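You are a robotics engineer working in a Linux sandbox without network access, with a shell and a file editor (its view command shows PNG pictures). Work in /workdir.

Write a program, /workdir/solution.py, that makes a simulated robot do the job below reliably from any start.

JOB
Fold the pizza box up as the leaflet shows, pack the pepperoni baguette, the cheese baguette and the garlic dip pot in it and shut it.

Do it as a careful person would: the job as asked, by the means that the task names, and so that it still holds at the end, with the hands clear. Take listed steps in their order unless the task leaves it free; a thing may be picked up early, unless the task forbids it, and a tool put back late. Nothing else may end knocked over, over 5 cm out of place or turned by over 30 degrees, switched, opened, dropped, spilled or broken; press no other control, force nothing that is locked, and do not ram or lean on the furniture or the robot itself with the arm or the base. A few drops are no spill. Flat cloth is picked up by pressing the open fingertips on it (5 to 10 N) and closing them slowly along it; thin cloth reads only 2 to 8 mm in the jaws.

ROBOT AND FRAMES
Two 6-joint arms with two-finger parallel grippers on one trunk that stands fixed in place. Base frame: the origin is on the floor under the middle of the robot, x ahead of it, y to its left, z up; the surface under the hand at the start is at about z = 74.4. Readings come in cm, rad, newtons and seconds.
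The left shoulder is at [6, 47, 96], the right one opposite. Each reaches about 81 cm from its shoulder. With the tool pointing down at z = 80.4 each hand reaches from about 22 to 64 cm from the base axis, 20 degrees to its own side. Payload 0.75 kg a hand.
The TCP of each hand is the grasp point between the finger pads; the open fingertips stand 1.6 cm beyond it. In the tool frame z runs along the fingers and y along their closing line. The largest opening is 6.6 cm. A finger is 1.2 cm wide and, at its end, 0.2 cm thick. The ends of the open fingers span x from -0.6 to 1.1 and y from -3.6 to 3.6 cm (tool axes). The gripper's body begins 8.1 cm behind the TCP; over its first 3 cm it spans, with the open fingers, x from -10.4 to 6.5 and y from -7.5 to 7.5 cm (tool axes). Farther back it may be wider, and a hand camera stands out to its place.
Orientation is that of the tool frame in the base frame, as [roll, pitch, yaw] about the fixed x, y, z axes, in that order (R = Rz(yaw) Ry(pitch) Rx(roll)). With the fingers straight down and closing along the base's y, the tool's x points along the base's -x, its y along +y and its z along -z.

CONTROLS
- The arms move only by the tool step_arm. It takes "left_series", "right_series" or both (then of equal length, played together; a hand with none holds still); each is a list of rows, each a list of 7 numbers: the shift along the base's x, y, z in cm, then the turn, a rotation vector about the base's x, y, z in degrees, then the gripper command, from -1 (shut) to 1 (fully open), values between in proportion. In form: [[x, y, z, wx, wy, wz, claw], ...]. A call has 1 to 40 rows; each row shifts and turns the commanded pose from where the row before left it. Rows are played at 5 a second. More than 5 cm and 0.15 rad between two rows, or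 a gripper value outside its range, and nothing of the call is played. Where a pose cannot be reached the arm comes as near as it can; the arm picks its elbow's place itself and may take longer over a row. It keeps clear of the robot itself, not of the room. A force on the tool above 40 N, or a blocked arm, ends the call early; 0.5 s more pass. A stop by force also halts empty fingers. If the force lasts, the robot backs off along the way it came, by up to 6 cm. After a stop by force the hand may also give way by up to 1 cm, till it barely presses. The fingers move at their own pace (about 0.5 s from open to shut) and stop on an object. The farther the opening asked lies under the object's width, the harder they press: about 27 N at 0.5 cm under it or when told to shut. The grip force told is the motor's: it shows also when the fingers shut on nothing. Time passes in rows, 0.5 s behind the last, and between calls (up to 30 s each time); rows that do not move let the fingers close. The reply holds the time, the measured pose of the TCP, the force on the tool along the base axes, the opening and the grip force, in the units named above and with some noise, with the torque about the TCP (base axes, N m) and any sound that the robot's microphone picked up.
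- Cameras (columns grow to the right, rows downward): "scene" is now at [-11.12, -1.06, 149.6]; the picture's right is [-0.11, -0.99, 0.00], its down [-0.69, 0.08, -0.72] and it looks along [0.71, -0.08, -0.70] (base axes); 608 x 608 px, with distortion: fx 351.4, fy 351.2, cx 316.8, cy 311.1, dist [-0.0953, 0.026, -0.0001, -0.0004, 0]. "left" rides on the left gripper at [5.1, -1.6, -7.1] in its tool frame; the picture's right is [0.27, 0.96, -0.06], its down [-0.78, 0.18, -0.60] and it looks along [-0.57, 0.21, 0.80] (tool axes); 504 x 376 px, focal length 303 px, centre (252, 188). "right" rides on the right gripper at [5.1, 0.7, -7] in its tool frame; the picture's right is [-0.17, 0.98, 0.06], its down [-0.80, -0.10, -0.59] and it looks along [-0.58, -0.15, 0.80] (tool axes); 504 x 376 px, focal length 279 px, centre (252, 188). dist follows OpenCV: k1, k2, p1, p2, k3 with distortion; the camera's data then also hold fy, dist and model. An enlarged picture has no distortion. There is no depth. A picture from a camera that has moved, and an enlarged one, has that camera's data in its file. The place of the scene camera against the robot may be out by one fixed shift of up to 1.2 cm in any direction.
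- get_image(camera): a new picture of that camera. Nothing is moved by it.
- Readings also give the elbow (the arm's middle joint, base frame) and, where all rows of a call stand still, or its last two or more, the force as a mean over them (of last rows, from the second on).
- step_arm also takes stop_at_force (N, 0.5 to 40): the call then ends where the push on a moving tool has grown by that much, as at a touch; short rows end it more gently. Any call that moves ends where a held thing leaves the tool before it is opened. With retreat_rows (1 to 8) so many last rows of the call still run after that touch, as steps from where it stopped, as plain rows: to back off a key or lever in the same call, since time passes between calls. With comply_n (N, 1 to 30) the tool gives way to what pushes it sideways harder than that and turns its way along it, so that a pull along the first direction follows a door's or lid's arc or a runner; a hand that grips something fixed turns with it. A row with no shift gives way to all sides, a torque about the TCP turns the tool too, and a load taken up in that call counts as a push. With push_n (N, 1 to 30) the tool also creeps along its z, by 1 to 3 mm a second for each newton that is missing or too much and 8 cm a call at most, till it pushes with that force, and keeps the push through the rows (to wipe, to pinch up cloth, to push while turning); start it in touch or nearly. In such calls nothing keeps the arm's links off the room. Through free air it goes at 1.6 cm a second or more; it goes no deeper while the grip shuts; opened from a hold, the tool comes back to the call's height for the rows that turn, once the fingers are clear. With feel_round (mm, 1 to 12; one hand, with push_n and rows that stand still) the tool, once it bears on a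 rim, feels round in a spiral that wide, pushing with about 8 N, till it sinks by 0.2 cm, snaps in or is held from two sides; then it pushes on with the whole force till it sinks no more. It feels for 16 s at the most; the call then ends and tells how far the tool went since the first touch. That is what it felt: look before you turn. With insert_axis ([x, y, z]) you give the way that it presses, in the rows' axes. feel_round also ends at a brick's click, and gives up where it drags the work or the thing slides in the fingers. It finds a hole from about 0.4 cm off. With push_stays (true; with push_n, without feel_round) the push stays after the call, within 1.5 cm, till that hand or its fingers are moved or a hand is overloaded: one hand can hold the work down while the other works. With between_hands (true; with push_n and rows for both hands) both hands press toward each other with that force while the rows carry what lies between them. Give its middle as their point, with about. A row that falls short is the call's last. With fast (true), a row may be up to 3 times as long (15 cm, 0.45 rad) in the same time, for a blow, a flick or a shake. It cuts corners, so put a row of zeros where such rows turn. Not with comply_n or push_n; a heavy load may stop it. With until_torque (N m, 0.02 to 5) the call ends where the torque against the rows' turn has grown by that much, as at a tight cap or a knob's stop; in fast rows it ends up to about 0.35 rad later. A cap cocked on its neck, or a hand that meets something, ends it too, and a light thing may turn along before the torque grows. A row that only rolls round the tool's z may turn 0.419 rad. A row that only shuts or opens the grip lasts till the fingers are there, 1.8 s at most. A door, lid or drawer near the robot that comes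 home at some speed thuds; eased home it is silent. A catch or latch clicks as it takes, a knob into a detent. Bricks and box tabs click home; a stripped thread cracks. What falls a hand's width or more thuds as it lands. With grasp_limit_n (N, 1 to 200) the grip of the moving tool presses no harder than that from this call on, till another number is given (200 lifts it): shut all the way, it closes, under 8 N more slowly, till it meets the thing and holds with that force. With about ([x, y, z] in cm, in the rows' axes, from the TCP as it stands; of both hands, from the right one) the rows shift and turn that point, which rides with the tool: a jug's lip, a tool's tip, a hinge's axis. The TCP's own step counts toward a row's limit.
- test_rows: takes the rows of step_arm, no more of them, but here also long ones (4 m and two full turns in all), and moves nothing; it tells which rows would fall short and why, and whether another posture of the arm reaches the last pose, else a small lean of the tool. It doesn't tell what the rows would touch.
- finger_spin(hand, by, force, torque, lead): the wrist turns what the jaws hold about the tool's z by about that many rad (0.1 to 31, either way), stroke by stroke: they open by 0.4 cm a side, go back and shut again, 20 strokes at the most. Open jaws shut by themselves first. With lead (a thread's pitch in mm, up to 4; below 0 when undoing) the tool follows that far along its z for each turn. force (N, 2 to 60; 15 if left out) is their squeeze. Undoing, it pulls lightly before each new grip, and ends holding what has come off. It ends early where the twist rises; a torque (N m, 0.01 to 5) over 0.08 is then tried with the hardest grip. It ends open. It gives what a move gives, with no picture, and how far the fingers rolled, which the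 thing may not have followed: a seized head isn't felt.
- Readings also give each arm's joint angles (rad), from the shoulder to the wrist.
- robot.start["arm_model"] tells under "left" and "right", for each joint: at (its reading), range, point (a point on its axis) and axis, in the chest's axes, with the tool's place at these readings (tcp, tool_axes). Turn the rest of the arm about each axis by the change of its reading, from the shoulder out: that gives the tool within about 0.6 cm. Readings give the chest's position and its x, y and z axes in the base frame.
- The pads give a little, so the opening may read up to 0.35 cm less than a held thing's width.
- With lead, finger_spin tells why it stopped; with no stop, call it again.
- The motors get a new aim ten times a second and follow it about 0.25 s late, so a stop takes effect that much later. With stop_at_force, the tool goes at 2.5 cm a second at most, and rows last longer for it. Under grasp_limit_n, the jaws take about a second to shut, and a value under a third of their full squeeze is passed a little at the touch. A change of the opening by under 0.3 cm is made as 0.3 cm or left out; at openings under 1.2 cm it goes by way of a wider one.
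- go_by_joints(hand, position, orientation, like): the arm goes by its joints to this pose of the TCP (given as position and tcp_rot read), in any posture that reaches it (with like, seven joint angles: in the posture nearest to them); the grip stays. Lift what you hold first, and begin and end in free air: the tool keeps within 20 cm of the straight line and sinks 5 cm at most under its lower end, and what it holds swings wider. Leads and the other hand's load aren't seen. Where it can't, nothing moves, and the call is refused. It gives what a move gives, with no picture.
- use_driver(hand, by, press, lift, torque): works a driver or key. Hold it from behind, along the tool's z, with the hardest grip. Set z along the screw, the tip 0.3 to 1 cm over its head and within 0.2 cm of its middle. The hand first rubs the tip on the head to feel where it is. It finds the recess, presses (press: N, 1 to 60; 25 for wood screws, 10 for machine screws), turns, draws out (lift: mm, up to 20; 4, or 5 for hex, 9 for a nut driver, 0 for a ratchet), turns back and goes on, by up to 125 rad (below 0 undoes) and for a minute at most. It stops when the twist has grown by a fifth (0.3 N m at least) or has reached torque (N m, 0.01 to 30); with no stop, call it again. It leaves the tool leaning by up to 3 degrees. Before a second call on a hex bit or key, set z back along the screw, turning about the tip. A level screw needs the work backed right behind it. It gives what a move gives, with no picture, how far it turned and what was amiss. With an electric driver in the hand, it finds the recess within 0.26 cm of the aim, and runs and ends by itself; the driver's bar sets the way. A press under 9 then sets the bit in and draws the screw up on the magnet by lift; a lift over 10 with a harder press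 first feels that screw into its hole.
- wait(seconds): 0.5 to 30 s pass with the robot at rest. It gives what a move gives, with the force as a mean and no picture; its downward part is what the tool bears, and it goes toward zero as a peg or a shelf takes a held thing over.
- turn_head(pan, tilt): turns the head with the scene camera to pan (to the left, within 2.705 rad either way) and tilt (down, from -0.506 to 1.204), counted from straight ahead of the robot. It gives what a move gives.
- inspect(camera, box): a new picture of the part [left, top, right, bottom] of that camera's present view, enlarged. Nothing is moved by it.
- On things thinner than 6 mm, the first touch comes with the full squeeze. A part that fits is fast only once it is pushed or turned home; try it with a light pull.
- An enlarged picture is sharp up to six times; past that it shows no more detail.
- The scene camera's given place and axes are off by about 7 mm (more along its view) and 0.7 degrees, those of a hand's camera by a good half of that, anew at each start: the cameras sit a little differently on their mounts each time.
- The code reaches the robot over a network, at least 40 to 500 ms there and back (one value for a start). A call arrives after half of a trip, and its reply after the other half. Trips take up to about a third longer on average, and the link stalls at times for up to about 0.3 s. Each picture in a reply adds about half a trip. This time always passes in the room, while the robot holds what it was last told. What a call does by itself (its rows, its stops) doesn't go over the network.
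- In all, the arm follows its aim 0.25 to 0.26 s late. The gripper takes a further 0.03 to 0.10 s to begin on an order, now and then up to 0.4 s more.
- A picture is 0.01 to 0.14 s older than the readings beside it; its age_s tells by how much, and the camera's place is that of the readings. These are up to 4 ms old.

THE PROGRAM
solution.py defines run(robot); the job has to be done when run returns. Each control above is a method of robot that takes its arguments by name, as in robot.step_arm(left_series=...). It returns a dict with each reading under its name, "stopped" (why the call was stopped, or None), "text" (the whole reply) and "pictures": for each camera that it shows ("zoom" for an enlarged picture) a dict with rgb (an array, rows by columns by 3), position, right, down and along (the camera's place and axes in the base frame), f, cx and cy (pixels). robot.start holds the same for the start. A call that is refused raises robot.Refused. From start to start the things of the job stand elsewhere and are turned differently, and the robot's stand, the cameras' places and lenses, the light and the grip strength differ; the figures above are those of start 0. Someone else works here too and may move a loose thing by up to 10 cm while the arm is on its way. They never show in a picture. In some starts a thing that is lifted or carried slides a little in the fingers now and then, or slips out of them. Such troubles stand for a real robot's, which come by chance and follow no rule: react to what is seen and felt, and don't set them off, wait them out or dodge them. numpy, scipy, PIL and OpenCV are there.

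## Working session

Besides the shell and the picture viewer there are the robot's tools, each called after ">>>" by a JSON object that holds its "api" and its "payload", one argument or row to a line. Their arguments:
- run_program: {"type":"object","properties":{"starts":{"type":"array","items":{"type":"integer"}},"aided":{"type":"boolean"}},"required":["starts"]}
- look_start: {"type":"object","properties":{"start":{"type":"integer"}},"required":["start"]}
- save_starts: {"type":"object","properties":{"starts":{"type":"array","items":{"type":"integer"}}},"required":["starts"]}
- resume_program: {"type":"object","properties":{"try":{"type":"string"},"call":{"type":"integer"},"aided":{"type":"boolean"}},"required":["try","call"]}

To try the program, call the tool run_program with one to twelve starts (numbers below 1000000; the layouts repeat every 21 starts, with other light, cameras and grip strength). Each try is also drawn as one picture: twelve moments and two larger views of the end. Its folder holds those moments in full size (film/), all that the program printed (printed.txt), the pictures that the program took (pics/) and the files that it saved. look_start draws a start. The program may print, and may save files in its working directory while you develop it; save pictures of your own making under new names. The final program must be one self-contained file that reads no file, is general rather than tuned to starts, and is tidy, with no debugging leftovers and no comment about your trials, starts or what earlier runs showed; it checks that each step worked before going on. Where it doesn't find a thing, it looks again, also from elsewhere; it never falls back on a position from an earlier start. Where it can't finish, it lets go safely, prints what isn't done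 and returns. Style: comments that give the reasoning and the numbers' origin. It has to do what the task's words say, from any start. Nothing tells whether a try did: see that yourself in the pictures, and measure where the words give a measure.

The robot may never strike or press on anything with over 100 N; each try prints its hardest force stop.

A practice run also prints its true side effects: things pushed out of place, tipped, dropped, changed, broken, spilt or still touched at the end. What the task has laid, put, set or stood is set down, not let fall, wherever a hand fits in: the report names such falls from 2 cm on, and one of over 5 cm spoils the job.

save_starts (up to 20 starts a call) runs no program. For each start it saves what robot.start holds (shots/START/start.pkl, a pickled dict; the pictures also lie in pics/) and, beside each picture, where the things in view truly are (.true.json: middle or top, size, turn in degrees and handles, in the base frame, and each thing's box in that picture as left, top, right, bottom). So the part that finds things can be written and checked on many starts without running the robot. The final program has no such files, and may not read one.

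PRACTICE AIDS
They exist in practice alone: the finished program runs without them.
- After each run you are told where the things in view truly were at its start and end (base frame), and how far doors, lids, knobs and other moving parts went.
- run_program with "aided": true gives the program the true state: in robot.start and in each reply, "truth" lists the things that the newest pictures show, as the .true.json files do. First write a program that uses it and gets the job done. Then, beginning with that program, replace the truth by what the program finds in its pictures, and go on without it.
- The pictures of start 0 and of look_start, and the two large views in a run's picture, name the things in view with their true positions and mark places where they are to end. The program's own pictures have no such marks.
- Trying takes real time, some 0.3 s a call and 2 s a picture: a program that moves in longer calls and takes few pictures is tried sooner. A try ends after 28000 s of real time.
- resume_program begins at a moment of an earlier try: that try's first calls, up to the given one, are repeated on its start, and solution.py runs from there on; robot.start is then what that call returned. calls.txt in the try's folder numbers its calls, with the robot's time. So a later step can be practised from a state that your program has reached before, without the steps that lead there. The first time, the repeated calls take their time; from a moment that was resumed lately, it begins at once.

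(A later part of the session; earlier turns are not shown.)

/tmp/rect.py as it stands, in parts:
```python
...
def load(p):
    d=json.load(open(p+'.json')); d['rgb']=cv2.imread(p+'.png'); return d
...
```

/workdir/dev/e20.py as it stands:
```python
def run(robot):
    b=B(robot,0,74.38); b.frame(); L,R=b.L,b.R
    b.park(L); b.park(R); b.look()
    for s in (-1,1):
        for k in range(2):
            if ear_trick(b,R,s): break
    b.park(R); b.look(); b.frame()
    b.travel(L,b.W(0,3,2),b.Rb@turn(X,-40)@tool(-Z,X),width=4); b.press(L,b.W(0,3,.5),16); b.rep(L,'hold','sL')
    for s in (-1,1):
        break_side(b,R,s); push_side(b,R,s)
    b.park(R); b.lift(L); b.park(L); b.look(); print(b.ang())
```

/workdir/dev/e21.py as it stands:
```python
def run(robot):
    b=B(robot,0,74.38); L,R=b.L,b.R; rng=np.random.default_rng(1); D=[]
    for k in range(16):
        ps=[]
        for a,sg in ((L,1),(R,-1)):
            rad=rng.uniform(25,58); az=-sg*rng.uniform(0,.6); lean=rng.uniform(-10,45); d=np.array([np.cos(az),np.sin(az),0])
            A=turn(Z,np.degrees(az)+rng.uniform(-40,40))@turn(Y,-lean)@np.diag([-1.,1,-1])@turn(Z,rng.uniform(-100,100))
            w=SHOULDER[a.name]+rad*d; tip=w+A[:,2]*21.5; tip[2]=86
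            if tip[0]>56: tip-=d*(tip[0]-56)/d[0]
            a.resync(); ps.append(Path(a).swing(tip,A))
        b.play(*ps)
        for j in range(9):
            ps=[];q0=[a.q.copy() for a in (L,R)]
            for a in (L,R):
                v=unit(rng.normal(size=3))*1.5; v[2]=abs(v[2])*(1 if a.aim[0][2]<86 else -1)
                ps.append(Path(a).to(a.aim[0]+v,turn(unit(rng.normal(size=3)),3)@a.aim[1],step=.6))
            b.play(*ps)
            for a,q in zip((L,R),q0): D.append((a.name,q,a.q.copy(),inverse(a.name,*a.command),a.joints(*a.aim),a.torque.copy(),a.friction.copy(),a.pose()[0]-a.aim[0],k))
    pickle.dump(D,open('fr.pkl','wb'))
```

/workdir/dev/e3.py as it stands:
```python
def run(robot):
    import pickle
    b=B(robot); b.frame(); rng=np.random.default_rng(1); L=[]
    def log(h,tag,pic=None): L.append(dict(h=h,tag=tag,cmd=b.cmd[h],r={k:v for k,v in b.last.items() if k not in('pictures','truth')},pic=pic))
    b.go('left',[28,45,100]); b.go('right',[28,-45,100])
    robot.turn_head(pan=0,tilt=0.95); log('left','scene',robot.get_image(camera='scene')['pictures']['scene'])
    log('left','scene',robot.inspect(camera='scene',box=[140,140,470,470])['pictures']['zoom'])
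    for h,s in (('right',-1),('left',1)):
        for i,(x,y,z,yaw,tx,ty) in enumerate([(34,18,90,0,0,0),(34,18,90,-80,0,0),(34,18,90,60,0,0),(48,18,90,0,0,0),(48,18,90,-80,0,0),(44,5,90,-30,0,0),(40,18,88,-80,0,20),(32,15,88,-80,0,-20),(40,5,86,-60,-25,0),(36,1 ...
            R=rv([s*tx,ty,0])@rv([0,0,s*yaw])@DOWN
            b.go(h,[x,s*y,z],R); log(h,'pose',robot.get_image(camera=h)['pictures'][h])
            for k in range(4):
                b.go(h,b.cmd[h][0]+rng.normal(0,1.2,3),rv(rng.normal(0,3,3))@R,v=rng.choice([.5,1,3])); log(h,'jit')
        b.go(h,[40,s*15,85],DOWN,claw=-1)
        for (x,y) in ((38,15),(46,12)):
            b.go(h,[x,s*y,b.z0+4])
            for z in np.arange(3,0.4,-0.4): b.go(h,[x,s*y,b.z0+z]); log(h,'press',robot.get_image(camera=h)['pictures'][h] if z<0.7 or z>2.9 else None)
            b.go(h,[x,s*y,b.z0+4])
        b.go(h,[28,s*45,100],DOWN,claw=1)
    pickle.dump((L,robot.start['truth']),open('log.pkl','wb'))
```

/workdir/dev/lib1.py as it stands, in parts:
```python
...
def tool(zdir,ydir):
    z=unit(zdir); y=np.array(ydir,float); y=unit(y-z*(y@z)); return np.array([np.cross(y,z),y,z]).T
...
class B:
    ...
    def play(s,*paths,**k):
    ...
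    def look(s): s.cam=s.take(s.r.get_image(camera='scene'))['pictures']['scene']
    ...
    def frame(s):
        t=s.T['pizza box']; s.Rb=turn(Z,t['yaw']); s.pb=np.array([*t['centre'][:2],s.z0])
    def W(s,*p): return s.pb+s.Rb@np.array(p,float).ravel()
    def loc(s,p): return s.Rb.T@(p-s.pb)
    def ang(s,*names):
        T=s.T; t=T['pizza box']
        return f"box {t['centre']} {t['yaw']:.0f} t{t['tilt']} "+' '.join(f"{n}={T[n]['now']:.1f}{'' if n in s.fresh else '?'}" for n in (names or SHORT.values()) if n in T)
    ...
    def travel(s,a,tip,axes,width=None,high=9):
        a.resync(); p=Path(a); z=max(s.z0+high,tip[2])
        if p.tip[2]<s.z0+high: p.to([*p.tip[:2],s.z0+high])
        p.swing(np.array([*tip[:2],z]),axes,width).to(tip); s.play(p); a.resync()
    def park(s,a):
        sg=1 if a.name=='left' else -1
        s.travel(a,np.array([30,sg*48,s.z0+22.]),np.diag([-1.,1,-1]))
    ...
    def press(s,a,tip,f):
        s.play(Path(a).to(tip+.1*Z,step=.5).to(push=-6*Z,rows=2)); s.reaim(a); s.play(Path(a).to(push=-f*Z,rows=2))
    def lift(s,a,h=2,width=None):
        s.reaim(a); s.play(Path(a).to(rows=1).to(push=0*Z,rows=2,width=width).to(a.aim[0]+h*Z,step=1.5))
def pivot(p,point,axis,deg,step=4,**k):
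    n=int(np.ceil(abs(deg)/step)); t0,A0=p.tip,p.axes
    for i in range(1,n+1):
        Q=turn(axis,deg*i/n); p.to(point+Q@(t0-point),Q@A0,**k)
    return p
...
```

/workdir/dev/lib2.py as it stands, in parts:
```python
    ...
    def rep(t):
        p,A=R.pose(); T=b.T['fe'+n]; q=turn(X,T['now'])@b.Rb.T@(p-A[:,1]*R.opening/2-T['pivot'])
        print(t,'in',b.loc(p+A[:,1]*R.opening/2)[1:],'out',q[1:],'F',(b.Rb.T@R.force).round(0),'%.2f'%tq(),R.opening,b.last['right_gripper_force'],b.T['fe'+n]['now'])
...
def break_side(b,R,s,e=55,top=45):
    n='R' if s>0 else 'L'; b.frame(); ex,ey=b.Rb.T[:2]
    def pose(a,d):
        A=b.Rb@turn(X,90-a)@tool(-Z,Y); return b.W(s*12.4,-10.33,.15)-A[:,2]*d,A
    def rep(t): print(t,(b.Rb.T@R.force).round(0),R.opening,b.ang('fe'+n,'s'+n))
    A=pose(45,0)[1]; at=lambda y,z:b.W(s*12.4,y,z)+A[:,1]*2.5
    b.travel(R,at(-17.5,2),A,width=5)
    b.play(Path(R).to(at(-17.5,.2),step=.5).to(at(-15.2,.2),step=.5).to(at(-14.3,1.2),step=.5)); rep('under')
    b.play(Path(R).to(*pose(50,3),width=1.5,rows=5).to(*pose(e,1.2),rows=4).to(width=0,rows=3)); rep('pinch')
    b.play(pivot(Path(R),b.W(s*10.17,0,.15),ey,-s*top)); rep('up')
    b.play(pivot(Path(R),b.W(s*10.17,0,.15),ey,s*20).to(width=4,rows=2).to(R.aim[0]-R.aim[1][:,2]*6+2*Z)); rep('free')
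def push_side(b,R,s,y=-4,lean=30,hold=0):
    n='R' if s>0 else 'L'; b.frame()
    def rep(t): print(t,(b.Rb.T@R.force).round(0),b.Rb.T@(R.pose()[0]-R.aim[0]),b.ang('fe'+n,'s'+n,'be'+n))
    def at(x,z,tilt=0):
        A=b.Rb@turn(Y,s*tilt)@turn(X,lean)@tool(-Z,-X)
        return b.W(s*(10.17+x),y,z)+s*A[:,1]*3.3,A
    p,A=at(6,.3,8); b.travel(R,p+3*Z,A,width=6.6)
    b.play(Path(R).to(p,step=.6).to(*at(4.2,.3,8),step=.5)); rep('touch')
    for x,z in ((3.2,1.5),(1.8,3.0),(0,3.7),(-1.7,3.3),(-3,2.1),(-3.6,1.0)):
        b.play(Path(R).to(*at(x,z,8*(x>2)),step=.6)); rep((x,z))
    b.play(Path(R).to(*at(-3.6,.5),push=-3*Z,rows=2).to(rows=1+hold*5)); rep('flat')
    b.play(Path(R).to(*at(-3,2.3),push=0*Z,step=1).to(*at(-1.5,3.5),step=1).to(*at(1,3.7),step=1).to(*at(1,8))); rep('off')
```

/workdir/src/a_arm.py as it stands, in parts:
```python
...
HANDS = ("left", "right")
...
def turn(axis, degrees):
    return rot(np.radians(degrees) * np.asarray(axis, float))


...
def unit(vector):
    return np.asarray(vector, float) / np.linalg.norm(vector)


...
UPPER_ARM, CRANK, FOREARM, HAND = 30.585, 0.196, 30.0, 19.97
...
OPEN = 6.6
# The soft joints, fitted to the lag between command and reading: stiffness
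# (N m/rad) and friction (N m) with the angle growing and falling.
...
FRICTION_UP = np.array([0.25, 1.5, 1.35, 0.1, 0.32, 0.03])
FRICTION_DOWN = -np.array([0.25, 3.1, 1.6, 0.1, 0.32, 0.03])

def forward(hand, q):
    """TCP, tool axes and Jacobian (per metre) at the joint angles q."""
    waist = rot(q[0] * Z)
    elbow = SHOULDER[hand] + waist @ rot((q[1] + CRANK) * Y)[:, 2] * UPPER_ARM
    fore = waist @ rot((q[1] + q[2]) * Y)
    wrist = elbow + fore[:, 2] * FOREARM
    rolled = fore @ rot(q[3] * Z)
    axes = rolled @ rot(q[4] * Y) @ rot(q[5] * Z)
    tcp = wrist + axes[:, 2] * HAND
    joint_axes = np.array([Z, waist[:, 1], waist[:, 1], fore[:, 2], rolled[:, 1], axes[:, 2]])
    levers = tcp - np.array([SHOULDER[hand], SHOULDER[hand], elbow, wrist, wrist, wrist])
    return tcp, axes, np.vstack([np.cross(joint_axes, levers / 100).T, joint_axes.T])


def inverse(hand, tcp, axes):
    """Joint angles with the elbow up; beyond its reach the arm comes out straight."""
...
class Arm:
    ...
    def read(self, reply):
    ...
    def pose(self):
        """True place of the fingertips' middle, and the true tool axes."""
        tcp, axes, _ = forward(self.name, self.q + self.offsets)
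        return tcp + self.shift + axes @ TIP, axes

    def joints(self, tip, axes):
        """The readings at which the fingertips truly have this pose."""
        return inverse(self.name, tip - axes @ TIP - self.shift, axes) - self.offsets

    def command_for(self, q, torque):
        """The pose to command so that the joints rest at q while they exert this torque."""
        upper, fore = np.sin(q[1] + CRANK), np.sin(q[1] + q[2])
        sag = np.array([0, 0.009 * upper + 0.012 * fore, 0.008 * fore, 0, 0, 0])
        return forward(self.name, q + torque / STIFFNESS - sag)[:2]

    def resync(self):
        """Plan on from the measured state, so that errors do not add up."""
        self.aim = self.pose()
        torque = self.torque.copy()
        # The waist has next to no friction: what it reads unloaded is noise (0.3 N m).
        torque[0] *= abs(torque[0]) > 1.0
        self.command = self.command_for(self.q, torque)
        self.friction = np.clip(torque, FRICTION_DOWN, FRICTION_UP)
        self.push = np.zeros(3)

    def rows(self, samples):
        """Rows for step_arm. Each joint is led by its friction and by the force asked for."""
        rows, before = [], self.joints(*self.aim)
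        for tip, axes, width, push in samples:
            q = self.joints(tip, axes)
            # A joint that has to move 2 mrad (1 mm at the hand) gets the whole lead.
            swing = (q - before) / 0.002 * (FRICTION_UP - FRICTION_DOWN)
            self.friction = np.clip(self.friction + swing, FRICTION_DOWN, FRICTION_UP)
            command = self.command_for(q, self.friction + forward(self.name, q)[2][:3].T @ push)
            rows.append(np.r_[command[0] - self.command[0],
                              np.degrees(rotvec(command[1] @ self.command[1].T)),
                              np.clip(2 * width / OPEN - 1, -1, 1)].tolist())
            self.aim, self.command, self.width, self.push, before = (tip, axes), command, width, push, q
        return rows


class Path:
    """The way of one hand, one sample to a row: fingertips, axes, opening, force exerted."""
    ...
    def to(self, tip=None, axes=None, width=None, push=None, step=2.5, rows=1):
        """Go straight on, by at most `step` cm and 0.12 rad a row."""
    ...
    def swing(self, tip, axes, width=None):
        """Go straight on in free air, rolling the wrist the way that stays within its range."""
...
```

```bash
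cd /workdir && cat > /tmp/fr.py <<'EOF'
import pickle,sys
sys.path.insert(0,'src')
from a_arm import *
np.set_printoptions(precision=2,suppress=True,linewidth=200)
for st in (0,42):
  D=pickle.load(open(f'runs/028_start{st}/fr.pkl','rb'))
  for h in HANDS:
    d=[x for x in D if x[0]==h]
    q0,q,c,aim,tau,fr,e,k=[np.array([x[i] for x in d]) for i in range(1,9)]
    up=np.sin(q[:,1]+CRANK); fo=np.sin(q[:,1]+q[:,2]); print(st,h)
    for j in range(6):
        dq=(q-q0)[:,j]; m=abs(dq)>0.008; s=np.sign(dq)
        A=np.c_[s,s*(up-.6),np.eye(16)[k]][m]; y=1000*(c-q)[m,j]; w=np.linalg.lstsq(A,y,rcond=None)[0]; r=A@w-y
        wt=np.linalg.lstsq(A,tau[m,j],rcond=None)[0]
        print('  j',j,'half',w[:2],'res',r.std().round(1),'mad',np.median(abs(r)).round(1),'tau',wt[:2],'K',(wt[0]/w[0]*1000).round(),'batch off',w[2:].mean().round(1),w[2:].std().round(1), 'corr dq',np.corrcoef(r*s[m],abs(dq[m]))[0,1].round(2))
d=[x for x in D if x[0]=='right']
q0,q,c,aim,tau,fr,e,k=[np.array([x[i] for x in d]) for i in range(1,9)]
print(np.c_[k,1000*(q-q0)[:,1:3],1000*(c-q)[:,1:3],tau[:,1:3]][9:36])
EOF
python3 /tmp/fr.py
```

```text
0 left
  j 0 half [ 3.24 -1.17] res 1.6 mad 1.0 tau [0.26 0.04] K 81.0 batch off 2.3 5.0 corr dq 0.03
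  j 1 half [14.34 11.24] res 2.2 mad 0.9 tau [2.46 1.94] K 172.0 batch off -15.2 7.4 corr dq -0.04
  j 2 half [7.89 0.82] res 2.4 mad 1.6 tau [ 1.38 -0.37] K 175.0 batch off -7.6 4.2 corr dq -0.13
  j 3 half [17.66 28.95] res 106.0 mad 8.8 tau [0.08 0.05] K 5.0 batch off -2.9 19.7 corr dq 0.26
  j 4 half [ 4.15 -2.08] res 3.7 mad 2.3 tau [0.36 0.06] K 86.0 batch off -1.0 3.8 corr dq -0.16
  j 5 half [22.69 40.99] res 102.9 mad 12.8 tau [-0.05 -0.03] K -2.0 batch off 5.6 22.1 corr dq -0.29
0 right
  j 0 half [ 3.04 -0.26] res 1.4 mad 1.0 tau [0.16 0.02] K 51.0 batch off -0.6 4.0 corr dq -0.16
  j 1 half [14.01 11.69] res 1.5 mad 1.1 tau [2.37 1.97] K 169.0 batch off -16.3 5.3 corr dq 0.05
  j 2 half [7.15 0.86] res 2.5 mad 1.7 tau [ 1.22 -0.34] K 171.0 batch off -8.8 4.6 corr dq -0.16
  j 3 half [3.5  1.84] res 3.8 mad 2.2 tau [0.08 0.01] K 22.0 batch off 0.6 4.6 corr dq -0.11
  j 4 half [ 3.98 -0.18] res 3.2 mad 2.2 tau [ 0.25 -0.05] K 63.0 batch off 0.6 5.2 corr dq -0.27
  j 5 half [4.29 0.68] res 4.3 mad 2.8 tau [-0.01  0.05] K -3.0 batch off -1.6 5.0 corr dq -0.08
42 left
  j 0 half [ 2.61 -2.81] res 3.6 mad 1.6 tau [0.24 0.11] K 93.0 batch off 3.6 5.1 corr dq -0.01
  j 1 half [14.02 10.98] res 2.7 mad 1.6 tau [2.49 2.03] K 177.0 batch off -14.6 6.6 corr dq 0.0
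  j 2 half [ 7.53 -1.05] res 3.2 mad 2.1 tau [ 1.39 -0.4 ] K 184.0 batch off -7.3 3.7 corr dq -0.13
  j 3 half [20.48 27.91] res 103.7 mad 11.1 tau [0.08 0.01] K 4.0 batch off -1.4 17.9 corr dq 0.17
  j 4 half [ 3.83 -1.91] res 3.7 mad 2.3 tau [ 0.34 -0.04] K 90.0 batch off -1.5 3.3 corr dq -0.11
  j 5 half [24.53 38.56] res 102.3 mad 13.9 tau [-0.03 -0.  ] K -1.0 batch off 4.4 21.2 corr dq -0.18
42 right
  j 0 half [ 3.34 -0.96] res 1.9 mad 1.2 tau [ 0.21 -0.05] K 62.0 batch off -0.2 5.3 corr dq -0.1
  j 1 half [13.4   9.39] res 2.6 mad 1.9 tau [2.42 2.18] K 181.0 batch off -14.7 5.0 corr dq 0.06
  j 2 half [ 6.57 -0.45] res 3.9 mad 2.4 tau [ 1.19 -0.2 ] K 182.0 batch off -9.6 7.8 corr dq 0.0
  j 3 half [3.37 2.01] res 4.4 mad 2.6 tau [0.08 0.01] K 24.0 batch off -0.5 7.9 corr dq -0.25
  j 4 half [3.48 0.59] res 4.2 mad 3.0 tau [ 0.25 -0.  ] K 71.0 batch off 1.5 10.5 corr dq -0.16
  j 5 half [ 4.27 -0.38] res 4.8 mad 3.2 tau [-0.02  0.05] K -5.0 batch off -0.7 10.8 corr dq -0.13
[[  1.     1.8   14.72 -17.4    3.43  -1.65   1.2 ]
 [  1.     1.08 -20.85  -5.49 -14.27   0.01  -1.63]
 [  1.   -49.33  99.21 -20.2    0.09  -2.93   1.07]
 [  1.   -46.51  56.23 -19.94  -0.57  -2.64   0.7 ]
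 [  1.    -8.47  -0.09 -23.75   4.68  -2.43   0.59]
 [  1.    14.02   4.86  -1.29   5.71   1.65   0.99]
 [  1.     1.22 -21.43   1.42 -10.9    1.07  -1.62]
 [  1.   -27.89  80.14 -19.49   1.22  -2.44   1.4 ]
 [  1.    31.38 -78.23  -1.27 -10.41   1.15  -1.39]
 [  2.    -0.25  35.42 -25.88   7.4   -1.6    1.02]
 [  2.    12.74 -18.27  -3.79 -11.24   0.68  -1.17]
 [  2.    15.26 -70.    -5.52 -15.12   1.05  -1.34]
 [  2.   -16.37  56.29 -25.15  -2.02  -2.1    1.31]
 [  2.   -38.11  19.52 -28.67   1.49  -2.96   0.55]
 [  2.   -51.45  84.65 -26.1    0.61  -2.06   1.1 ]
 [  2.    -6.09  47.75 -22.86  -2.28  -2.13   1.49]
 [  2.   -41.77   6.24 -28.67   0.87  -1.78   1.5 ]
 [  2.    -6.7   10.16 -23.18  -3.55  -2.35   0.78]
 [  3.    15.44 -18.81  -3.35 -17.08   2.01  -0.82]
 [  3.    -2.62 -17.99 -32.55 -12.22  -4.13  -1.86]
 [  3.   -29.94  66.44 -28.14  -8.79  -3.15   1.14]
 [  3.    17.29   5.8   -4.45   0.69   2.3    1.08]
 [  3.    34.69 -58.13  -6.1  -13.28   1.89  -1.45]
 [  3.     5.31 -45.79  -8.1  -10.35   1.26  -1.88]
 [  3.    17.23   7.9   -7.58   0.64   2.31   1.41]
 [  3.   -20.49  71.7  -38.65   5.27  -3.34   1.14]
 [  3.   -12.76 -25.82 -31.64 -13.1   -3.7   -1.6 ]]
```

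```bash
cd /workdir && python3 - <<'EOF'
s=open('src/a_arm.py').read()
a=s.index('# The soft joints'); b=s.index('def forward')
s=s[:a]+'''# The soft joints' stiffness (N m/rad), from the lag between command and reading.
STIFFNESS = np.array([65.0, 180.0, 182.0, 24.0, 78.0, 10.0])


def friction_limits(q):
    """Motor torques (N m) that turn the joints back and on; the shoulder's grow with its load."""
    load = max(np.sin(q[1] + CRANK), 0)
    return (-np.array([0.2, 1.63 + 2.65 * load, 1.4, 0.09, 0.3, 0.04]),
            np.array([0.2, 0.82 + 1.3 * load, 1.2, 0.09, 0.3, 0.04]))


'''+s[b:]
a=s.index('    def command_for'); b=s.index('    def rows')
s=s[:a]+'''    def command_for(self, q, torque):
        """The pose to command so that the joints rest at q while they exert this torque."""
        return forward(self.name, q + torque / STIFFNESS)[:2]

    def resync(self, free=False):
        """Plan on from the measured state, so that errors do not add up."""
        self.aim = self.pose()
        torque = self.torque.copy()
        # The waist has next to no friction: what it reads unloaded is noise (0.3 N m).
        torque[0] *= abs(torque[0]) > 1.0
        torque[3:] = self.friction[3:]
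        if free:
            torque = self.friction + [0, 0.3, 0.3, 0, 0, 0] * (torque - self.friction)
        self.command = self.command_for(self.q, torque)
        self.friction = np.clip(torque, *friction_limits(self.q))
        self.push = np.zeros(3)

'''+s[b:]
s=s.replace('''            swing = (q - before) / 0.002 * (FRICTION_UP - FRICTION_DOWN)
            self.friction = np.clip(self.friction + swing, FRICTION_DOWN, FRICTION_UP)''','''            low, high = friction_limits(q)
            self.friction = np.clip(self.friction + (q - before) / 0.002 * (high - low), low, high)''')
open('src/a_arm.py','w').write(s)
s=open('dev/e21.py').read()
s=s.replace("a.resync(); ps.append(Path(a).swing(tip,A))\n        b.play(*ps)","a.resync(True); ps.append(Path(a).swing(tip,A))\n        q0=[a.q.copy() for a in (L,R)]; b.play(*ps)\n        for a,q in zip((L,R),q0): D.append((a.name,q,a.q.copy(),inverse(a.name,*a.command),a.joints(*a.aim),a.torque.copy(),a.friction.copy(),a.pose()[0]-a.aim[0],-1))")
s=s.replace("v=unit(rng","a.resync(True); v=unit(rng").replace('range(9)','range(4)').replace('range(16)','range(30)').replace('rng.uniform(25,58)','rng.uniform(28,56)').replace('uniform(-10,45)','uniform(-10,35)')
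open('dev/e21.py','w').write(s)
EOF
cat src/a_arm.py dev/lib1.py dev/e21.py > solution.py
cat > /tmp/fr.py <<'EOF'
import pickle,sys,glob
sys.path.insert(0,'src')
from a_arm import *
np.set_printoptions(precision=2,suppress=True,linewidth=200)
for f in sys.argv[1:]:
  D=pickle.load(open(f,'rb'))
  for h in HANDS:
    d=[x for x in D if x[0]==h]
    q0,q,c,aim,tau,fr,e,k=[np.array([x[i] for x in d]) for i in range(1,9)]
    for m in (k<0,k>=0): print(h,'err mean',e[m].mean(0),'std',e[m].std(0),'max',abs(e[m]).max(0),'joint std',1000*(q-aim)[m].std(0))
    m=k<0
    f=lambda q:np.c_[np.sin(q[:,1]+CRANK),np.sin(q[:,1]+q[:,2])]
    for j in (0,1,2):
        A=np.c_[f(q)-f(q0),(q-q0)[:,j]][m]; y=1000*(q-aim)[m,j]; w=np.linalg.lstsq(A,y,rcond=None)[0]; print(j,w,(A@w-y).std())
EOF
```

```text
(no output)
```

>>> {"api": "run_program", "payload": {
  "starts": [42],
  "aided": true
}}

```text
start 42: the program ran to its end; ended at 279 s after 150 calls; force stops 0; side effects: none; picture: runs/029_start42/film.png
truly, at the start (base frame, cm): pizza box middle [41.9, -10.1, 74.5], turned -8.0 degrees; pepperoni baguette middle [44.8, -55.5, 75.6], turned -104.0 degrees; pizza box inside top [41.9, -10.0, 74.7], turned -8.0 degrees; cheese baguette middle [33.3, -50.2, 75.6], turned -112.0 degrees; garlic dip pot middle [41.2, 39.2, 75.5], turned -126.0 degrees; pizza box inner wall middle [39.3, -28.5, 74.5], turned to 0.0 degrees (shut 90.0, open 0.0); pizza box left front ear middle [27.6, -21.6, 74.5], turned to -0.0 degrees (shut 90.0, open 0.0); pizza box wall top middle [39.7, -25.8, 74.5], turned to 0.0 degrees (shut 90.0, open 0.0); pizza box front wall middle [40.1, -23.1, 74.5], turned to -0.0 degrees (shut 90.0, open 0.0); pizza box left back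 ear middle [31.2, 4.5, 74.5], turned to 0.0 degrees (shut 90.0, open 0.0); pizza box left side middle [29.4, -8.4, 74.5], turned to 0.0 degrees (shut 90.0, open 0.0); pizza box back wall middle [43.6, 2.8, 74.5], turned to -0.0 degrees (shut 90.0, open 0.0); pizza box right front ear middle [52.5, -25.0, 74.5], turned to -0.0 degrees (shut 90.0, open 0.0); baking tray middle [40.0, -52.2, 74.9], turned 73.0 degrees; pizza box left lid wing middle [33.9, 17.1, 74.5], turned to 0.0 degrees (shut 90.0, open 0.0); pizza box lid middle [45.3, 15.2, 74.5], turned to 0.0 degrees (shut 90.0, open 0.0)
truly, at the end (base frame, cm): pizza box middle [41.9, -10.1, 74.5], turned -8.0 degrees; pepperoni baguette middle [44.8, -55.5, 75.6], turned -104.0 degrees; pizza box inside top [41.9, -10.0, 74.7], turned -8.0 degrees; cheese baguette middle [33.3, -50.2, 75.6], turned -112.0 degrees; garlic dip pot middle [41.2, 39.2, 75.5], turned -126.0 degrees; pizza box inner wall middle [39.3, -28.5, 74.5], turned to 0.0 degrees (shut 90.0, open 0.0); pizza box lid flap middle [47.0, 27.2, 74.5], turned to 0.0 degrees (shut 90.0, open 0.0); pizza box wall top middle [39.7, -25.8, 74.5], turned to 0.0 degrees (shut 90.0, open 0.0); pizza box right front ear middle [52.5, -25.0, 74.5], turned to -0.0 degrees (shut 90.0, open 0.0); pizza box front wall middle [40.1, -23.1, 74.5], turned to -0.0 degrees (shut 90.0, open 0.0); baking tray middle [40.0, -52.2, 74.9], turned 73.0 degrees; pizza box left lid wing middle [33.9, 17.1, 74.5], turned to 0.0 degrees (shut 90.0, open 0.0); pizza box lid middle [45.3, 15.2, 74.5], turned to 0.0 degrees (shut 90.0, open 0.0); pizza box left front ear middle [27.6, -21.6, 74.5], turned to -0.0 degrees (shut 90.0, open 0.0); pizza box right side middle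 [54.3, -11.8, 74.5], turned to 0.0 degrees (shut 90.0, open 0.0); pizza box right lid wing middle [56.9, 14.0, 74.5], turned to 0.0 degrees (shut 90.0, open 0.0)
truly, parts that move: pizza box inner wall turns from 90 (shut) to 0 (open) degrees: 0 at the start, 0 to 0 on the way, 0 at the end; pizza box left front ear turns from 90 (shut) to 0 (open) degrees: -0 at the start, -0 to -0 on the way, -0 at the end; pizza box wall top turns from 90 (shut) to 0 (open) degrees: 0 at the start, 0 to 0 on the way, 0 at the end; pizza box front wall turns from 90 (shut) to 0 (open) degrees: -0 at the start, -0 to -0 on the way, -0 at the end; pizza box left back ear turns from 90 (shut) to 0 (open) degrees: 0 at the start, 0 to 0 on the way, 0 at the end; pizza box left side turns from 90 (shut) to 0 (open) degrees: 0 at the start, 0 to 0 on the way, 0 at the end; pizza box back wall turns from 90 (shut) to 0 (open) degrees: -0 at the start, -0 to -0 on the way, -0 at the end; pizza box right front ear turns from 90 (shut) to 0 (open) degrees: -0 at the start, -0 to -0 on the way, -0 at the end
```

```bash
cd /workdir && python3 /tmp/fr.py runs/029_start42/fr.pkl
```

```text
left err mean [-0.05  0.01 -0.03] std [0.15 0.16 0.32] max [0.34 0.38 0.76] joint std [ 7.67  8.97 15.49 19.69 21.35 20.51]
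left err mean [0.   0.01 0.  ] std [0.11 0.11 0.11] max [0.4  0.45 0.36] joint std [2.97 4.25 6.97 5.72 6.21 7.73]
0 [13.09 -8.16  6.41] 7.396246633387457
1 [29.28 -3.08 -9.67] 8.081704240632735
2 [54.04 15.11 19.67] 14.446637313244374
right err mean [-0.05  0.01 -0.03] std [0.14 0.15 0.28] max [0.31 0.33 0.57] joint std [ 8.15  9.53 12.52 23.52 17.67 27.24]
right err mean [ 0. -0. -0.] std [0.12 0.1  0.11] max [0.33 0.31 0.36] joint std [2.64 3.45 5.3  5.09 5.08 6.52]
0 [ -7.82  -0.61 -17.58] 7.049748667040083
1 [-61.06 -16.95  77.98] 7.854635381119039
2 [ 4.33 58.12 14.45] 12.566139113509806
```

```bash
cd /workdir && python3 - <<'EOF'
s=open('src/a_arm.py').read()
a=s.index('    def resync'); b=s.index('    def rows')
s=s[:a]+'''    def carry_on(self):
        """Plan on from the measured pose, keeping up whatever force holds the hand there."""
        self.aim = self.pose()
        self.command = self.command_for(self.q, self.friction + forward(self.name, self.q)[2][:3].T @ self.push)

    def relax(self):
        """Plan on from the measured pose, and let the next row take the force off."""
        self.aim = self.pose()
        torque = np.r_[self.torque[:3], self.friction[3:]]
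        # The waist has next to no friction: what it reads unloaded is noise (0.3 N m).
        torque[0] *= abs(torque[0]) > 0.8
        self.command = self.command_for(self.q, torque)
        self.friction = np.clip(torque, *friction_limits(self.q))
        self.push = np.zeros(3)

'''+s[b:]
open('src/a_arm.py','w').write(s)
s=open('dev/lib1.py').read()
s=s.replace('resync()','relax()')
s=s.replace("p.swing(np.array([*tip[:2],z]),axes,width).to(tip); s.play(p); a.relax()","s.play(p.swing(np.array([*tip[:2],z]),axes,width)); a.carry_on()\n        if z>tip[2]: s.play(Path(a).to(tip,axes,step=1.5)); a.carry_on()")
s=s.replace("    def lift(s","""    def follow(s,a,poses,rep=None,tol=.6):
        for w in poses:
            for k in range(3):
                a.carry_on(); s.play(Path(a).to(*w,step=.6))
                if rep: rep(s.loc(w[0]))
                if np.linalg.norm(a.pose()[0]-w[0])<tol or s.last['stopped']: break
    def lift(s""")
open('dev/lib1.py','w').write(s)
s=open('dev/lib2.py').read()
s=s.replace("b.travel(R,at(-17.5,2),A,width=5)\n    b.play(Path(R).to(at(-17.5,.2),step=.5).to(at(-15.2,.2),step=.5).to(at(-14.3,1.2),step=.5))","b.travel(R,at(-17.3,1.2),A,width=5)\n    b.follow(R,[(at(-16.8,.6),A),(at(-15.4,.6),A),(at(-14.3,1.2),A)],tol=.25)")
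s=s.replace("ey,-s*top)); rep('up')","ey,-s*top).to(rows=12)); rep('up')")
a=s.index("    p,A=at(6,.3,8)")
s=s[:a]+'''    b.travel(R,*at(5.8,1.3,8),width=6.6)
    b.follow(R,[at(x,z,8*(x>2)) for x,z in ((4.6,.7),(3.9,1.3),(3.1,2.1),(2,2.9),(.8,3.5),(-.4,3.7),(-1.6,3.4),(-2.6,2.7),(-3.3,1.8),(-3.6,1.0))],rep)
    b.play(Path(R).to(push=-3*Z,rows=2).to(rows=1+hold*5)); rep('flat'); R.relax()
    b.play(Path(R).to(*at(-3,2.3),push=0*Z,step=1).to(*at(-1.5,3.5),step=1).to(*at(1,3.7),step=1).to(*at(1,8))); rep('off')
'''
open('dev/lib2.py','w').write(s)
EOF
cat src/a_arm.py dev/lib1.py dev/lib2.py dev/e20.py > solution.py
```

```text
(no output)
```

>>> {"api": "run_program", "payload": {
  "starts": [0],
  "aided": true
}}

```text
start 0: the program ran to its end; ended at 212 s after 97 calls; force stops 0; side effects: none; picture: runs/030_start0/film.png
truly, at the start (base frame, cm): pizza box middle [41.9, -10.1, 74.5], turned -8.0 degrees; pepperoni baguette middle [44.8, -55.5, 75.6], turned -104.0 degrees; pizza box inside top [41.9, -10.0, 74.7], turned -8.0 degrees; cheese baguette middle [33.3, -50.2, 75.6], turned -112.0 degrees; garlic dip pot middle [41.2, 39.2, 75.5], turned -126.0 degrees; pizza box left back ear middle [31.2, 4.5, 74.5], turned to 0.0 degrees (shut 90.0, open 0.0); pizza box left side middle [29.4, -8.4, 74.5], turned to 0.0 degrees (shut 90.0, open 0.0); pizza box back wall middle [43.6, 2.8, 74.5], turned to -0.0 degrees (shut 90.0, open 0.0); pizza box left lid wing middle [33.9, 17.1, 74.5], turned to 0.0 degrees (shut 90.0, open 0.0); pizza box inner wall middle [39.3, -28.5, 74.5], turned to 0.0 degrees (shut 90.0, open 0.0); pizza box wall top middle [39.7, -25.8, 74.5], turned to 0.0 degrees (shut 90.0, open 0.0); baking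 tray middle [40.0, -52.2, 74.9], turned 73.0 degrees; pizza box front wall middle [40.1, -23.1, 74.5], turned to -0.0 degrees (shut 90.0, open 0.0); pizza box lid middle [45.3, 15.2, 74.5], turned to 0.0 degrees (shut 90.0, open 0.0); pizza box left front ear middle [27.6, -21.6, 74.5], turned to -0.0 degrees (shut 90.0, open 0.0); pizza box right back ear middle [56.0, 1.1, 74.5], turned to 0.0 degrees (shut 90.0, open 0.0)
truly, at the end (base frame, cm): pizza box middle [45.1, -8.5, 74.5], turned 5.0 degrees; pepperoni baguette middle [44.8, -55.5, 75.6], turned -104.0 degrees; pizza box inside top [45.1, -8.4, 74.7], turned 5.0 degrees; cheese baguette middle [33.3, -50.2, 75.6], turned -112.0 degrees; garlic dip pot middle [41.2, 39.2, 75.5], turned -126.0 degrees; baking tray middle [40.0, -52.2, 74.9], turned 73.0 degrees; pizza box lid flap middle [42.1, 29.1, 74.5], turned to 0.0 degrees (shut 90.0, open 0.0); pizza box left front ear middle [35.8, -22.2, 77.3], turned to 29.0 degrees (shut 90.0, open 0.0); pizza box inner wall middle [46.6, -27.0, 74.6], turned to -0.0 degrees (shut 90.0, open 0.0); pizza box wall top middle [46.4, -24.3, 74.5], turned to 0.3 degrees (shut 90.0, open 0.0); pizza box front wall middle [46.2, -21.6, 74.5], turned to 0.0 degrees (shut 90.0, open 0.0); pizza box left lid wing middle [31.5, 16.4, 74.5], turned to 0.0 degrees (shut 90.0, open 0.0); pizza box lid middle [43.1, 17.0, 74.5], turned to -0.0 degrees (shut 90.0, open 0.0); pizza box left side middle [33.6, -9.5, 76.5], turned to 53.9 degrees (shut 90.0, open 0.0)
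truly, parts that move: pizza box left back ear turns from 90 (shut) to 0 (open) degrees: 0 at the start, 0 to 0 on the way, 0 at the end; pizza box left side turns from 90 (shut) to 0 (open) degrees: 0 at the start, -0.1 to 94.1 on the way, 53.9 at the end; pizza box back wall turns from 90 (shut) to 0 (open) degrees: -0 at the start, -0.1 to 0.1 on the way, 0 at the end; pizza box left lid wing turns from 90 (shut) to 0 (open) degrees: 0 at the start, 0 to 0 on the way, 0 at the end; pizza box inner wall turns from 90 (shut) to 0 (open) degrees: 0 at the start, 0 to 0 on the way, -0 at the end; pizza box wall top turns from 90 (shut) to 0 (open) degrees: 0 at the start, 0 to 0.3 on the way, 0.3 at the end; pizza box front wall turns from 90 (shut) to 0 (open) degrees: -0 at the start, -0 to -0 on the way, 0 at the end; pizza box lid turns from 90 (shut) to 0 (open) degrees: 0 at the start, -0.1 to 0 on the way, -0 at the end
); short by 1.2 cm and 0.017 rad)
STOP right hand out of reach, approached as far as the arm can
  ! right hand out of reach, approached as far as the arm can row 5 (row 5: joint 2 at its end (1 is at the shoulder); short by 0.6 cm and 0.0 rad)
STOP right hand out of reach, approached as far as the arm can
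[11.5  -4.    1.16] [-13.  -6.   4.] [0. 0. 0.] box [45.1, -8.5, 74.5] 5 t0 feR=29.2 sR=21.2 beR=0.1
  ! right hand out of reach, approached as far as the arm can row 5 (row 5: joint 2 at its end (1 is at the shoulder); short by 0.6 cm and 0.0 rad)
STOP right hand out of reach, approached as far as the arm can
[11.5  -4.    1.16] [0. 1. 1.] [0. 0. 0.] box [45.1, -8.5, 74.5] 5 t0 feR=29.2 sR=21.2 beR=0.1
  ! right hand out of reach, approached as far as the arm can row 2 (row 2: joint 2 at its end (1 is at the shoulder); short by 0.7 cm and 0.0 rad)
STOP right hand out of reach, approached as far as the arm can
[11.5  -4.    1.16] [4. 0. 0.] [0. 0. 0.] box [45.1, -8.5, 74.5] 5 t0 feR=29.2 sR=18.4 beR=0.1
  ! right hand out of reach, approached as far as the arm can row 2 (row 2: joint 2 at its end (1 is at the shoulder); short by 0.5 cm and 0.0 rad)
STOP right hand out of reach, approached as far as the arm can
[10.8  -4.    1.76] [26. 10. -3.] [0. 0. 0.] box [45.1, -8.5, 74.5] 5 t0 feR=29.2 sR=5.5 beR=0.1
[10.   -4.    2.56] [29. 11. -8.] [-0.11  0.19 -0.08] box [45.1, -8.5, 74.5] 5 t0 feR=29.2 sR=14.6 beR=0.1
[ 8.87 -4.    2.9 ] [21.  7. -7.] [-0.09 -0.11 -0.05] box [45.1, -8.5, 74.5] 5 t0 feR=29.2 sR=14.6 beR=0.1
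[ 7.67 -4.    3.5 ] [20.  7. -6.] [0.12 0.06 0.23] box [45.1, -8.5, 74.5] 5 t0 feR=29.2 sR=14.6 beR=0.1
[ 6.47 -4.    3.7 ] [19.  8. -7.] [ 0.1  -0.04 -0.01] box [45.1, -8.5, 74.5] 5 t0 feR=29.2 sR=14.6 beR=0.1
[ 5.27 -4.    3.4 ] [18.  7. -8.] [-0.03 -0.04  0.03] box [45.1, -8.5, 74.5] 5 t0 feR=29.2 sR=14.6 beR=0.1
[ 4.27 -4.    2.7 ] [18.  7. -8.] [-0.03  0.    0.18] box [45.1, -8.5, 74.5] 5 t0 feR=29.2 sR=14.6 beR=0.1
[ 3.57 -4.    1.8 ] [ 0. -0.  4.] [-0.1   0.01 -0.07] box [45.1, -8.5, 74.5] 5 t0 feR=29.2 sR=14.6 beR=0.1
[ 3.27 -4.    1.  ] [3. 1. 4.] [-0.02  0.03 -0.04] box [45.1, -8.5, 74.5] 5 t0 feR=29.2 sR=14.6 beR=0.1
flat [-6. -3.  6.] [-0.14 -0.07 -0.32] box [45.1, -8.5, 74.5] 5 t0 feR=29.2 sR=14.6 beR=0.1
off [ 3.  2. -7.] [-0.02 -0.03 -0.32] box [45.1, -8.5, 74.5] 5 t0 feR=29.2 sR=14.6 beR=0.1
box [45.1, -8.5, 74.5] 5 t0 sL=53.9 sR=14.6? feL=29.0 feR=29.1? beL=0.0? beR=0.1? fw=0.0 top=0.3 in=-0.0 bw=0.0? lid=-0.0 wL=0.0 flap=0.0
```

```bash
cd /workdir && head -32 runs/030_start0/printed.txt | cut -c1-150
```

```text
grip5 in [-10.17   0.23] out [-5.92 -0.08] F [-5. -9. 24.] 1.01 6.22 7.8 0.2
up in [-10.13   0.36] out [-5.91  0.  ] F [-3. -9. 28.] 0.87 6.05 5.5 37.1
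rest 14.8
grip5 in [-10.14   0.36] out [-6.11 -0.01] F [-2. -1. 22.] 0.51 6.22 4.7 0.0
up in [-10.16   0.45] out [-6.13 -0.07] F [-11. -12.  26.] 0.95 6.03 7.4 33.1
rest 10.5
hold [0.2  3.02 0.63] e [ 0.03  0.01 -0.03] F [ 14. -11.  26.] w 4.02 box [41.9, -10.1, 74.5] -8 t0 sL=0.0
under [ -1.  -2. -10.] 5.01 box [41.9, -10.1, 74.5] -8 t0 feL=23.2 sL=0.0
pinch [-2. -2.  8.] 0.19 box [41.9, -10.1, 74.5] -8 t0 feL=53.8 sL=-0.0
up [-7. -3. 10.] 0.22 box [41.9, -10.1, 74.5] -8 t0 feL=54.4 sL=38.0
free [-0.  1. -8.] 4.02 box [41.9, -10.1, 74.5] -8 t0 feL=29.1 sL=18.2
[-11.5   -4.     1.16] [-4. -5.  5.] [-0.06  0.02 -0.05] box [41.9, -10.1, 74.5] -8 t0 feL=29.1 sL=18.2 beL=0.0
[-10.8   -4.     1.76] [-2.  2. -8.] [-0.46  0.11 -0.1 ] box [41.9, -10.1, 74.5] -8 t0 feL=29.1 sL=21.6 beL=0.0
[-10.    -4.     2.56] [-6.  1. -8.] [-1.02  0.15 -0.31] box [41.9, -10.1, 74.5] -8 t0 feL=29.1 sL=29.6 beL=0.0
[-10.    -4.     2.56] [-8. -0. -8.] [-0.83  0.25 -0.14] box [42.0, -10.1, 74.5] -8 t0 feL=29.1 sL=32.7 beL=0.0
[-10.    -4.     2.56] [-12.  -1.  -2.] [-0.49  0.44  0.08] box [42.1, -10.0, 74.5] -8 t0 feL=29.1 sL=36.8 beL=0.0
[-8.87 -4.    2.9 ] [-11.  -4.   4.] [ 1.05 -0.07  0.34] box [42.1, -10.0, 74.5] -8 t0 feL=29.1 sL=76.3 beL=0.0
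[-8.87 -4.    2.9 ] [-2.  2.  4.] [ 0.57 -0.52 -0.05] box [42.1, -10.0, 74.5] -8 t0 feL=29.1 sL=69.0 beL=0.0
[-8.87 -4.    2.9 ] [-7. -8.  5.] [ 0.45 -0.39 -0.09] box [42.1, -10.0, 74.5] -8 t0 feL=29.1 sL=67.6 beL=0.0
[-7.67 -4.    3.5 ] [-6. -3. -8.] [-0.29  0.17 -0.1 ] box [42.1, -10.0, 74.5] -8 t0 feL=29.1 sL=74.9 beL=0.0
[-6.47 -4.    3.7 ] [-11.  -7.   2.] [-0.49  0.22 -0.06] box [42.1, -10.0, 74.5] -8 t0 feL=29.1 sL=87.5 beL=0.0
[-5.27 -4.    3.4 ] [-19. -10.  11.] [-1.21  0.44  0.05] box [42.2, -10.0, 74.5] -7 t0 feL=29.0 sL=94.1 beL=0.0
[-5.27 -4.    3.4 ] [-17.  -5.   4.] [-0.11  0.48 -0.09] box [43.1, -9.6, 74.5] -4 t0 feL=29.0 sL=94.0 beL=0.0
[-4.27 -4.    2.7 ] [-18.  -4.   8.] [-0.22  0.39  0.31] box [43.8, -9.2, 74.5] -1 t0 feL=29.0 sL=94.0 beL=0.0
[-3.57 -4.    1.8 ] [-21.  -7.  14.] [-0.85  0.45 -0.  ] box [44.0, -9.1, 74.5] -1 t0 feL=29.0 sL=94.1 beL=0.0
[-3.57 -4.    1.8 ] [-19.  -3.   8.] [ 0.16  0.16 -0.11] box [44.8, -8.7, 74.5] 3 t0 feL=29.0 sL=93.9 beL=0.0
[-3.27 -4.    1.  ] [-10.   2.  10.] [ 0.47 -0.23  0.11] box [45.2, -8.5, 74.5] 4 t0 feL=29.0 sL=93.8 beL=0.0
flat [-9.  4.  8.] [ 0.4  -0.63 -0.38] box [45.2, -8.4, 74.5] 5 t0 feL=29.0 sL=83.0 beL=0.0
off [ 0.  1. -9.] [ 1.1  -0.38  0.36] box [45.2, -8.4, 74.5] 5 t0 feL=29.0 sL=54.0 beL=0.0
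under [-19.  -2.   5.] 5.01 box [45.2, -8.5, 74.5] 5 t0 feR=25.2 sR=0.1
pinch [ 8. -1.  6.] 0.19 box [45.1, -8.4, 74.5] 5 t0 feR=53.9 sR=-0.0
up [12.  3. -7.] 0.19 box [45.1, -8.5, 74.5] 5 t0 feR=54.9 sR=43.0
```

```bash
cd /workdir
grep -n get_image runs/030_start0/calls.txt; python3 - <<'EOF'
s=open('/workdir/dev/lib2.py').read()
a=s.index("def push_side")
s=s[:a]+'''def push_side(b,R,s,y=-5,lean=25,hold=2):
    n='R' if s>0 else 'L'; b.frame(); ex,ey=b.Rb.T[:2]
    def rep(t): print(t,(b.Rb.T@R.force).round(0),b.Rb.T@(R.pose()[0]-R.aim[0]),R.opening,b.ang('fe'+n,'s'+n,'be'+n))
    def at(x,z,tilt=0,w=6.6,y=y):
        A=b.Rb@turn(Y,s*tilt)@turn(X,lean)@tool(-Z,-X)
        return b.W(s*(10.17+x),y,z)+s*A[:,1]*w/2,A,w
    def arc(a,r,tilt,w,y,off=.15):
        c,sn=np.cos(np.radians(a)),np.sin(np.radians(a)); return at(r*c+off*sn,.15+r*sn-off*c,tilt,w,y)
    b.travel(R,*at(5.6,1.3,5))
    b.follow(R,[at(4.7,.75,5)],rep,tol=.25); R.carry_on()
    p=Path(R).to(push=-s*4.5*ex)
    for a in (25,32,40,48,56): p.to(*at(4.8*np.cos(np.radians(a)),4.8*np.sin(np.radians(a))-.9,5))
    b.play(p.to(*at(1.5,3.3),push=-s*3.5*ex,step=.5)); rep('pushed')
    b.follow(R,[at(.6,3.2,w=1.5),at(.6,2.8,w=1.5,y=-10)],rep); R.carry_on()
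    b.play(Path(R).to(at(0,2.8,w=0,y=-10)[0],width=0,push=0*Z,rows=3).to(rows=2)); rep('pinch')
    b.play(pivot(Path(R),b.W(s*10.17,0,.15),ey,-s*45,step=5)); rep('135')
    b.play(Path(R).to(*arc(138,3.5,-35,2.5,-9.5,.3),rows=4,push=-2*Z).to(*arc(145,3.7,0,3,-9,.3))); rep('trans')
    b.follow(R,[arc(160,3.7,0,3,-9,.35),arc(175,3.7,0,3,-9,.35)],rep)
    b.play(Path(R).to(push=-5*Z,rows=2).to(rows=1+hold*5)); rep('flat'); R.relax()
    p=Path(R)
    for a in (150,125,100,75): p.to(*arc(a,3.9,0,4,-9),step=1)
    b.play(p.to(p.tip+4*Z)); rep('off')
'''
open('/workdir/dev/lib2.py','w').write(s)
EOF
cat > dev/e22.py <<'EOF'
def run(robot):
    b=B(robot,0,74.38); b.frame(); L,R=b.L,b.R
    b.travel(L,b.W(0,1,2),b.Rb@turn(X,-40)@tool(-Z,X),width=5); b.press(L,b.W(0,1,.5),18); b.rep(L,'hold','sL')
    for s in (-1,1):
        break_side(b,R,s); push_side(b,R,s)
    b.park(R); b.lift(L); b.park(L); b.look(); print(b.ang())
EOF
cat src/a_arm.py dev/lib1.py dev/lib2.py dev/e22.py > solution.py
```

```text
3:3 7.6 s get_image
35:35 75.8 s get_image
97:97 211.4 s get_image
```

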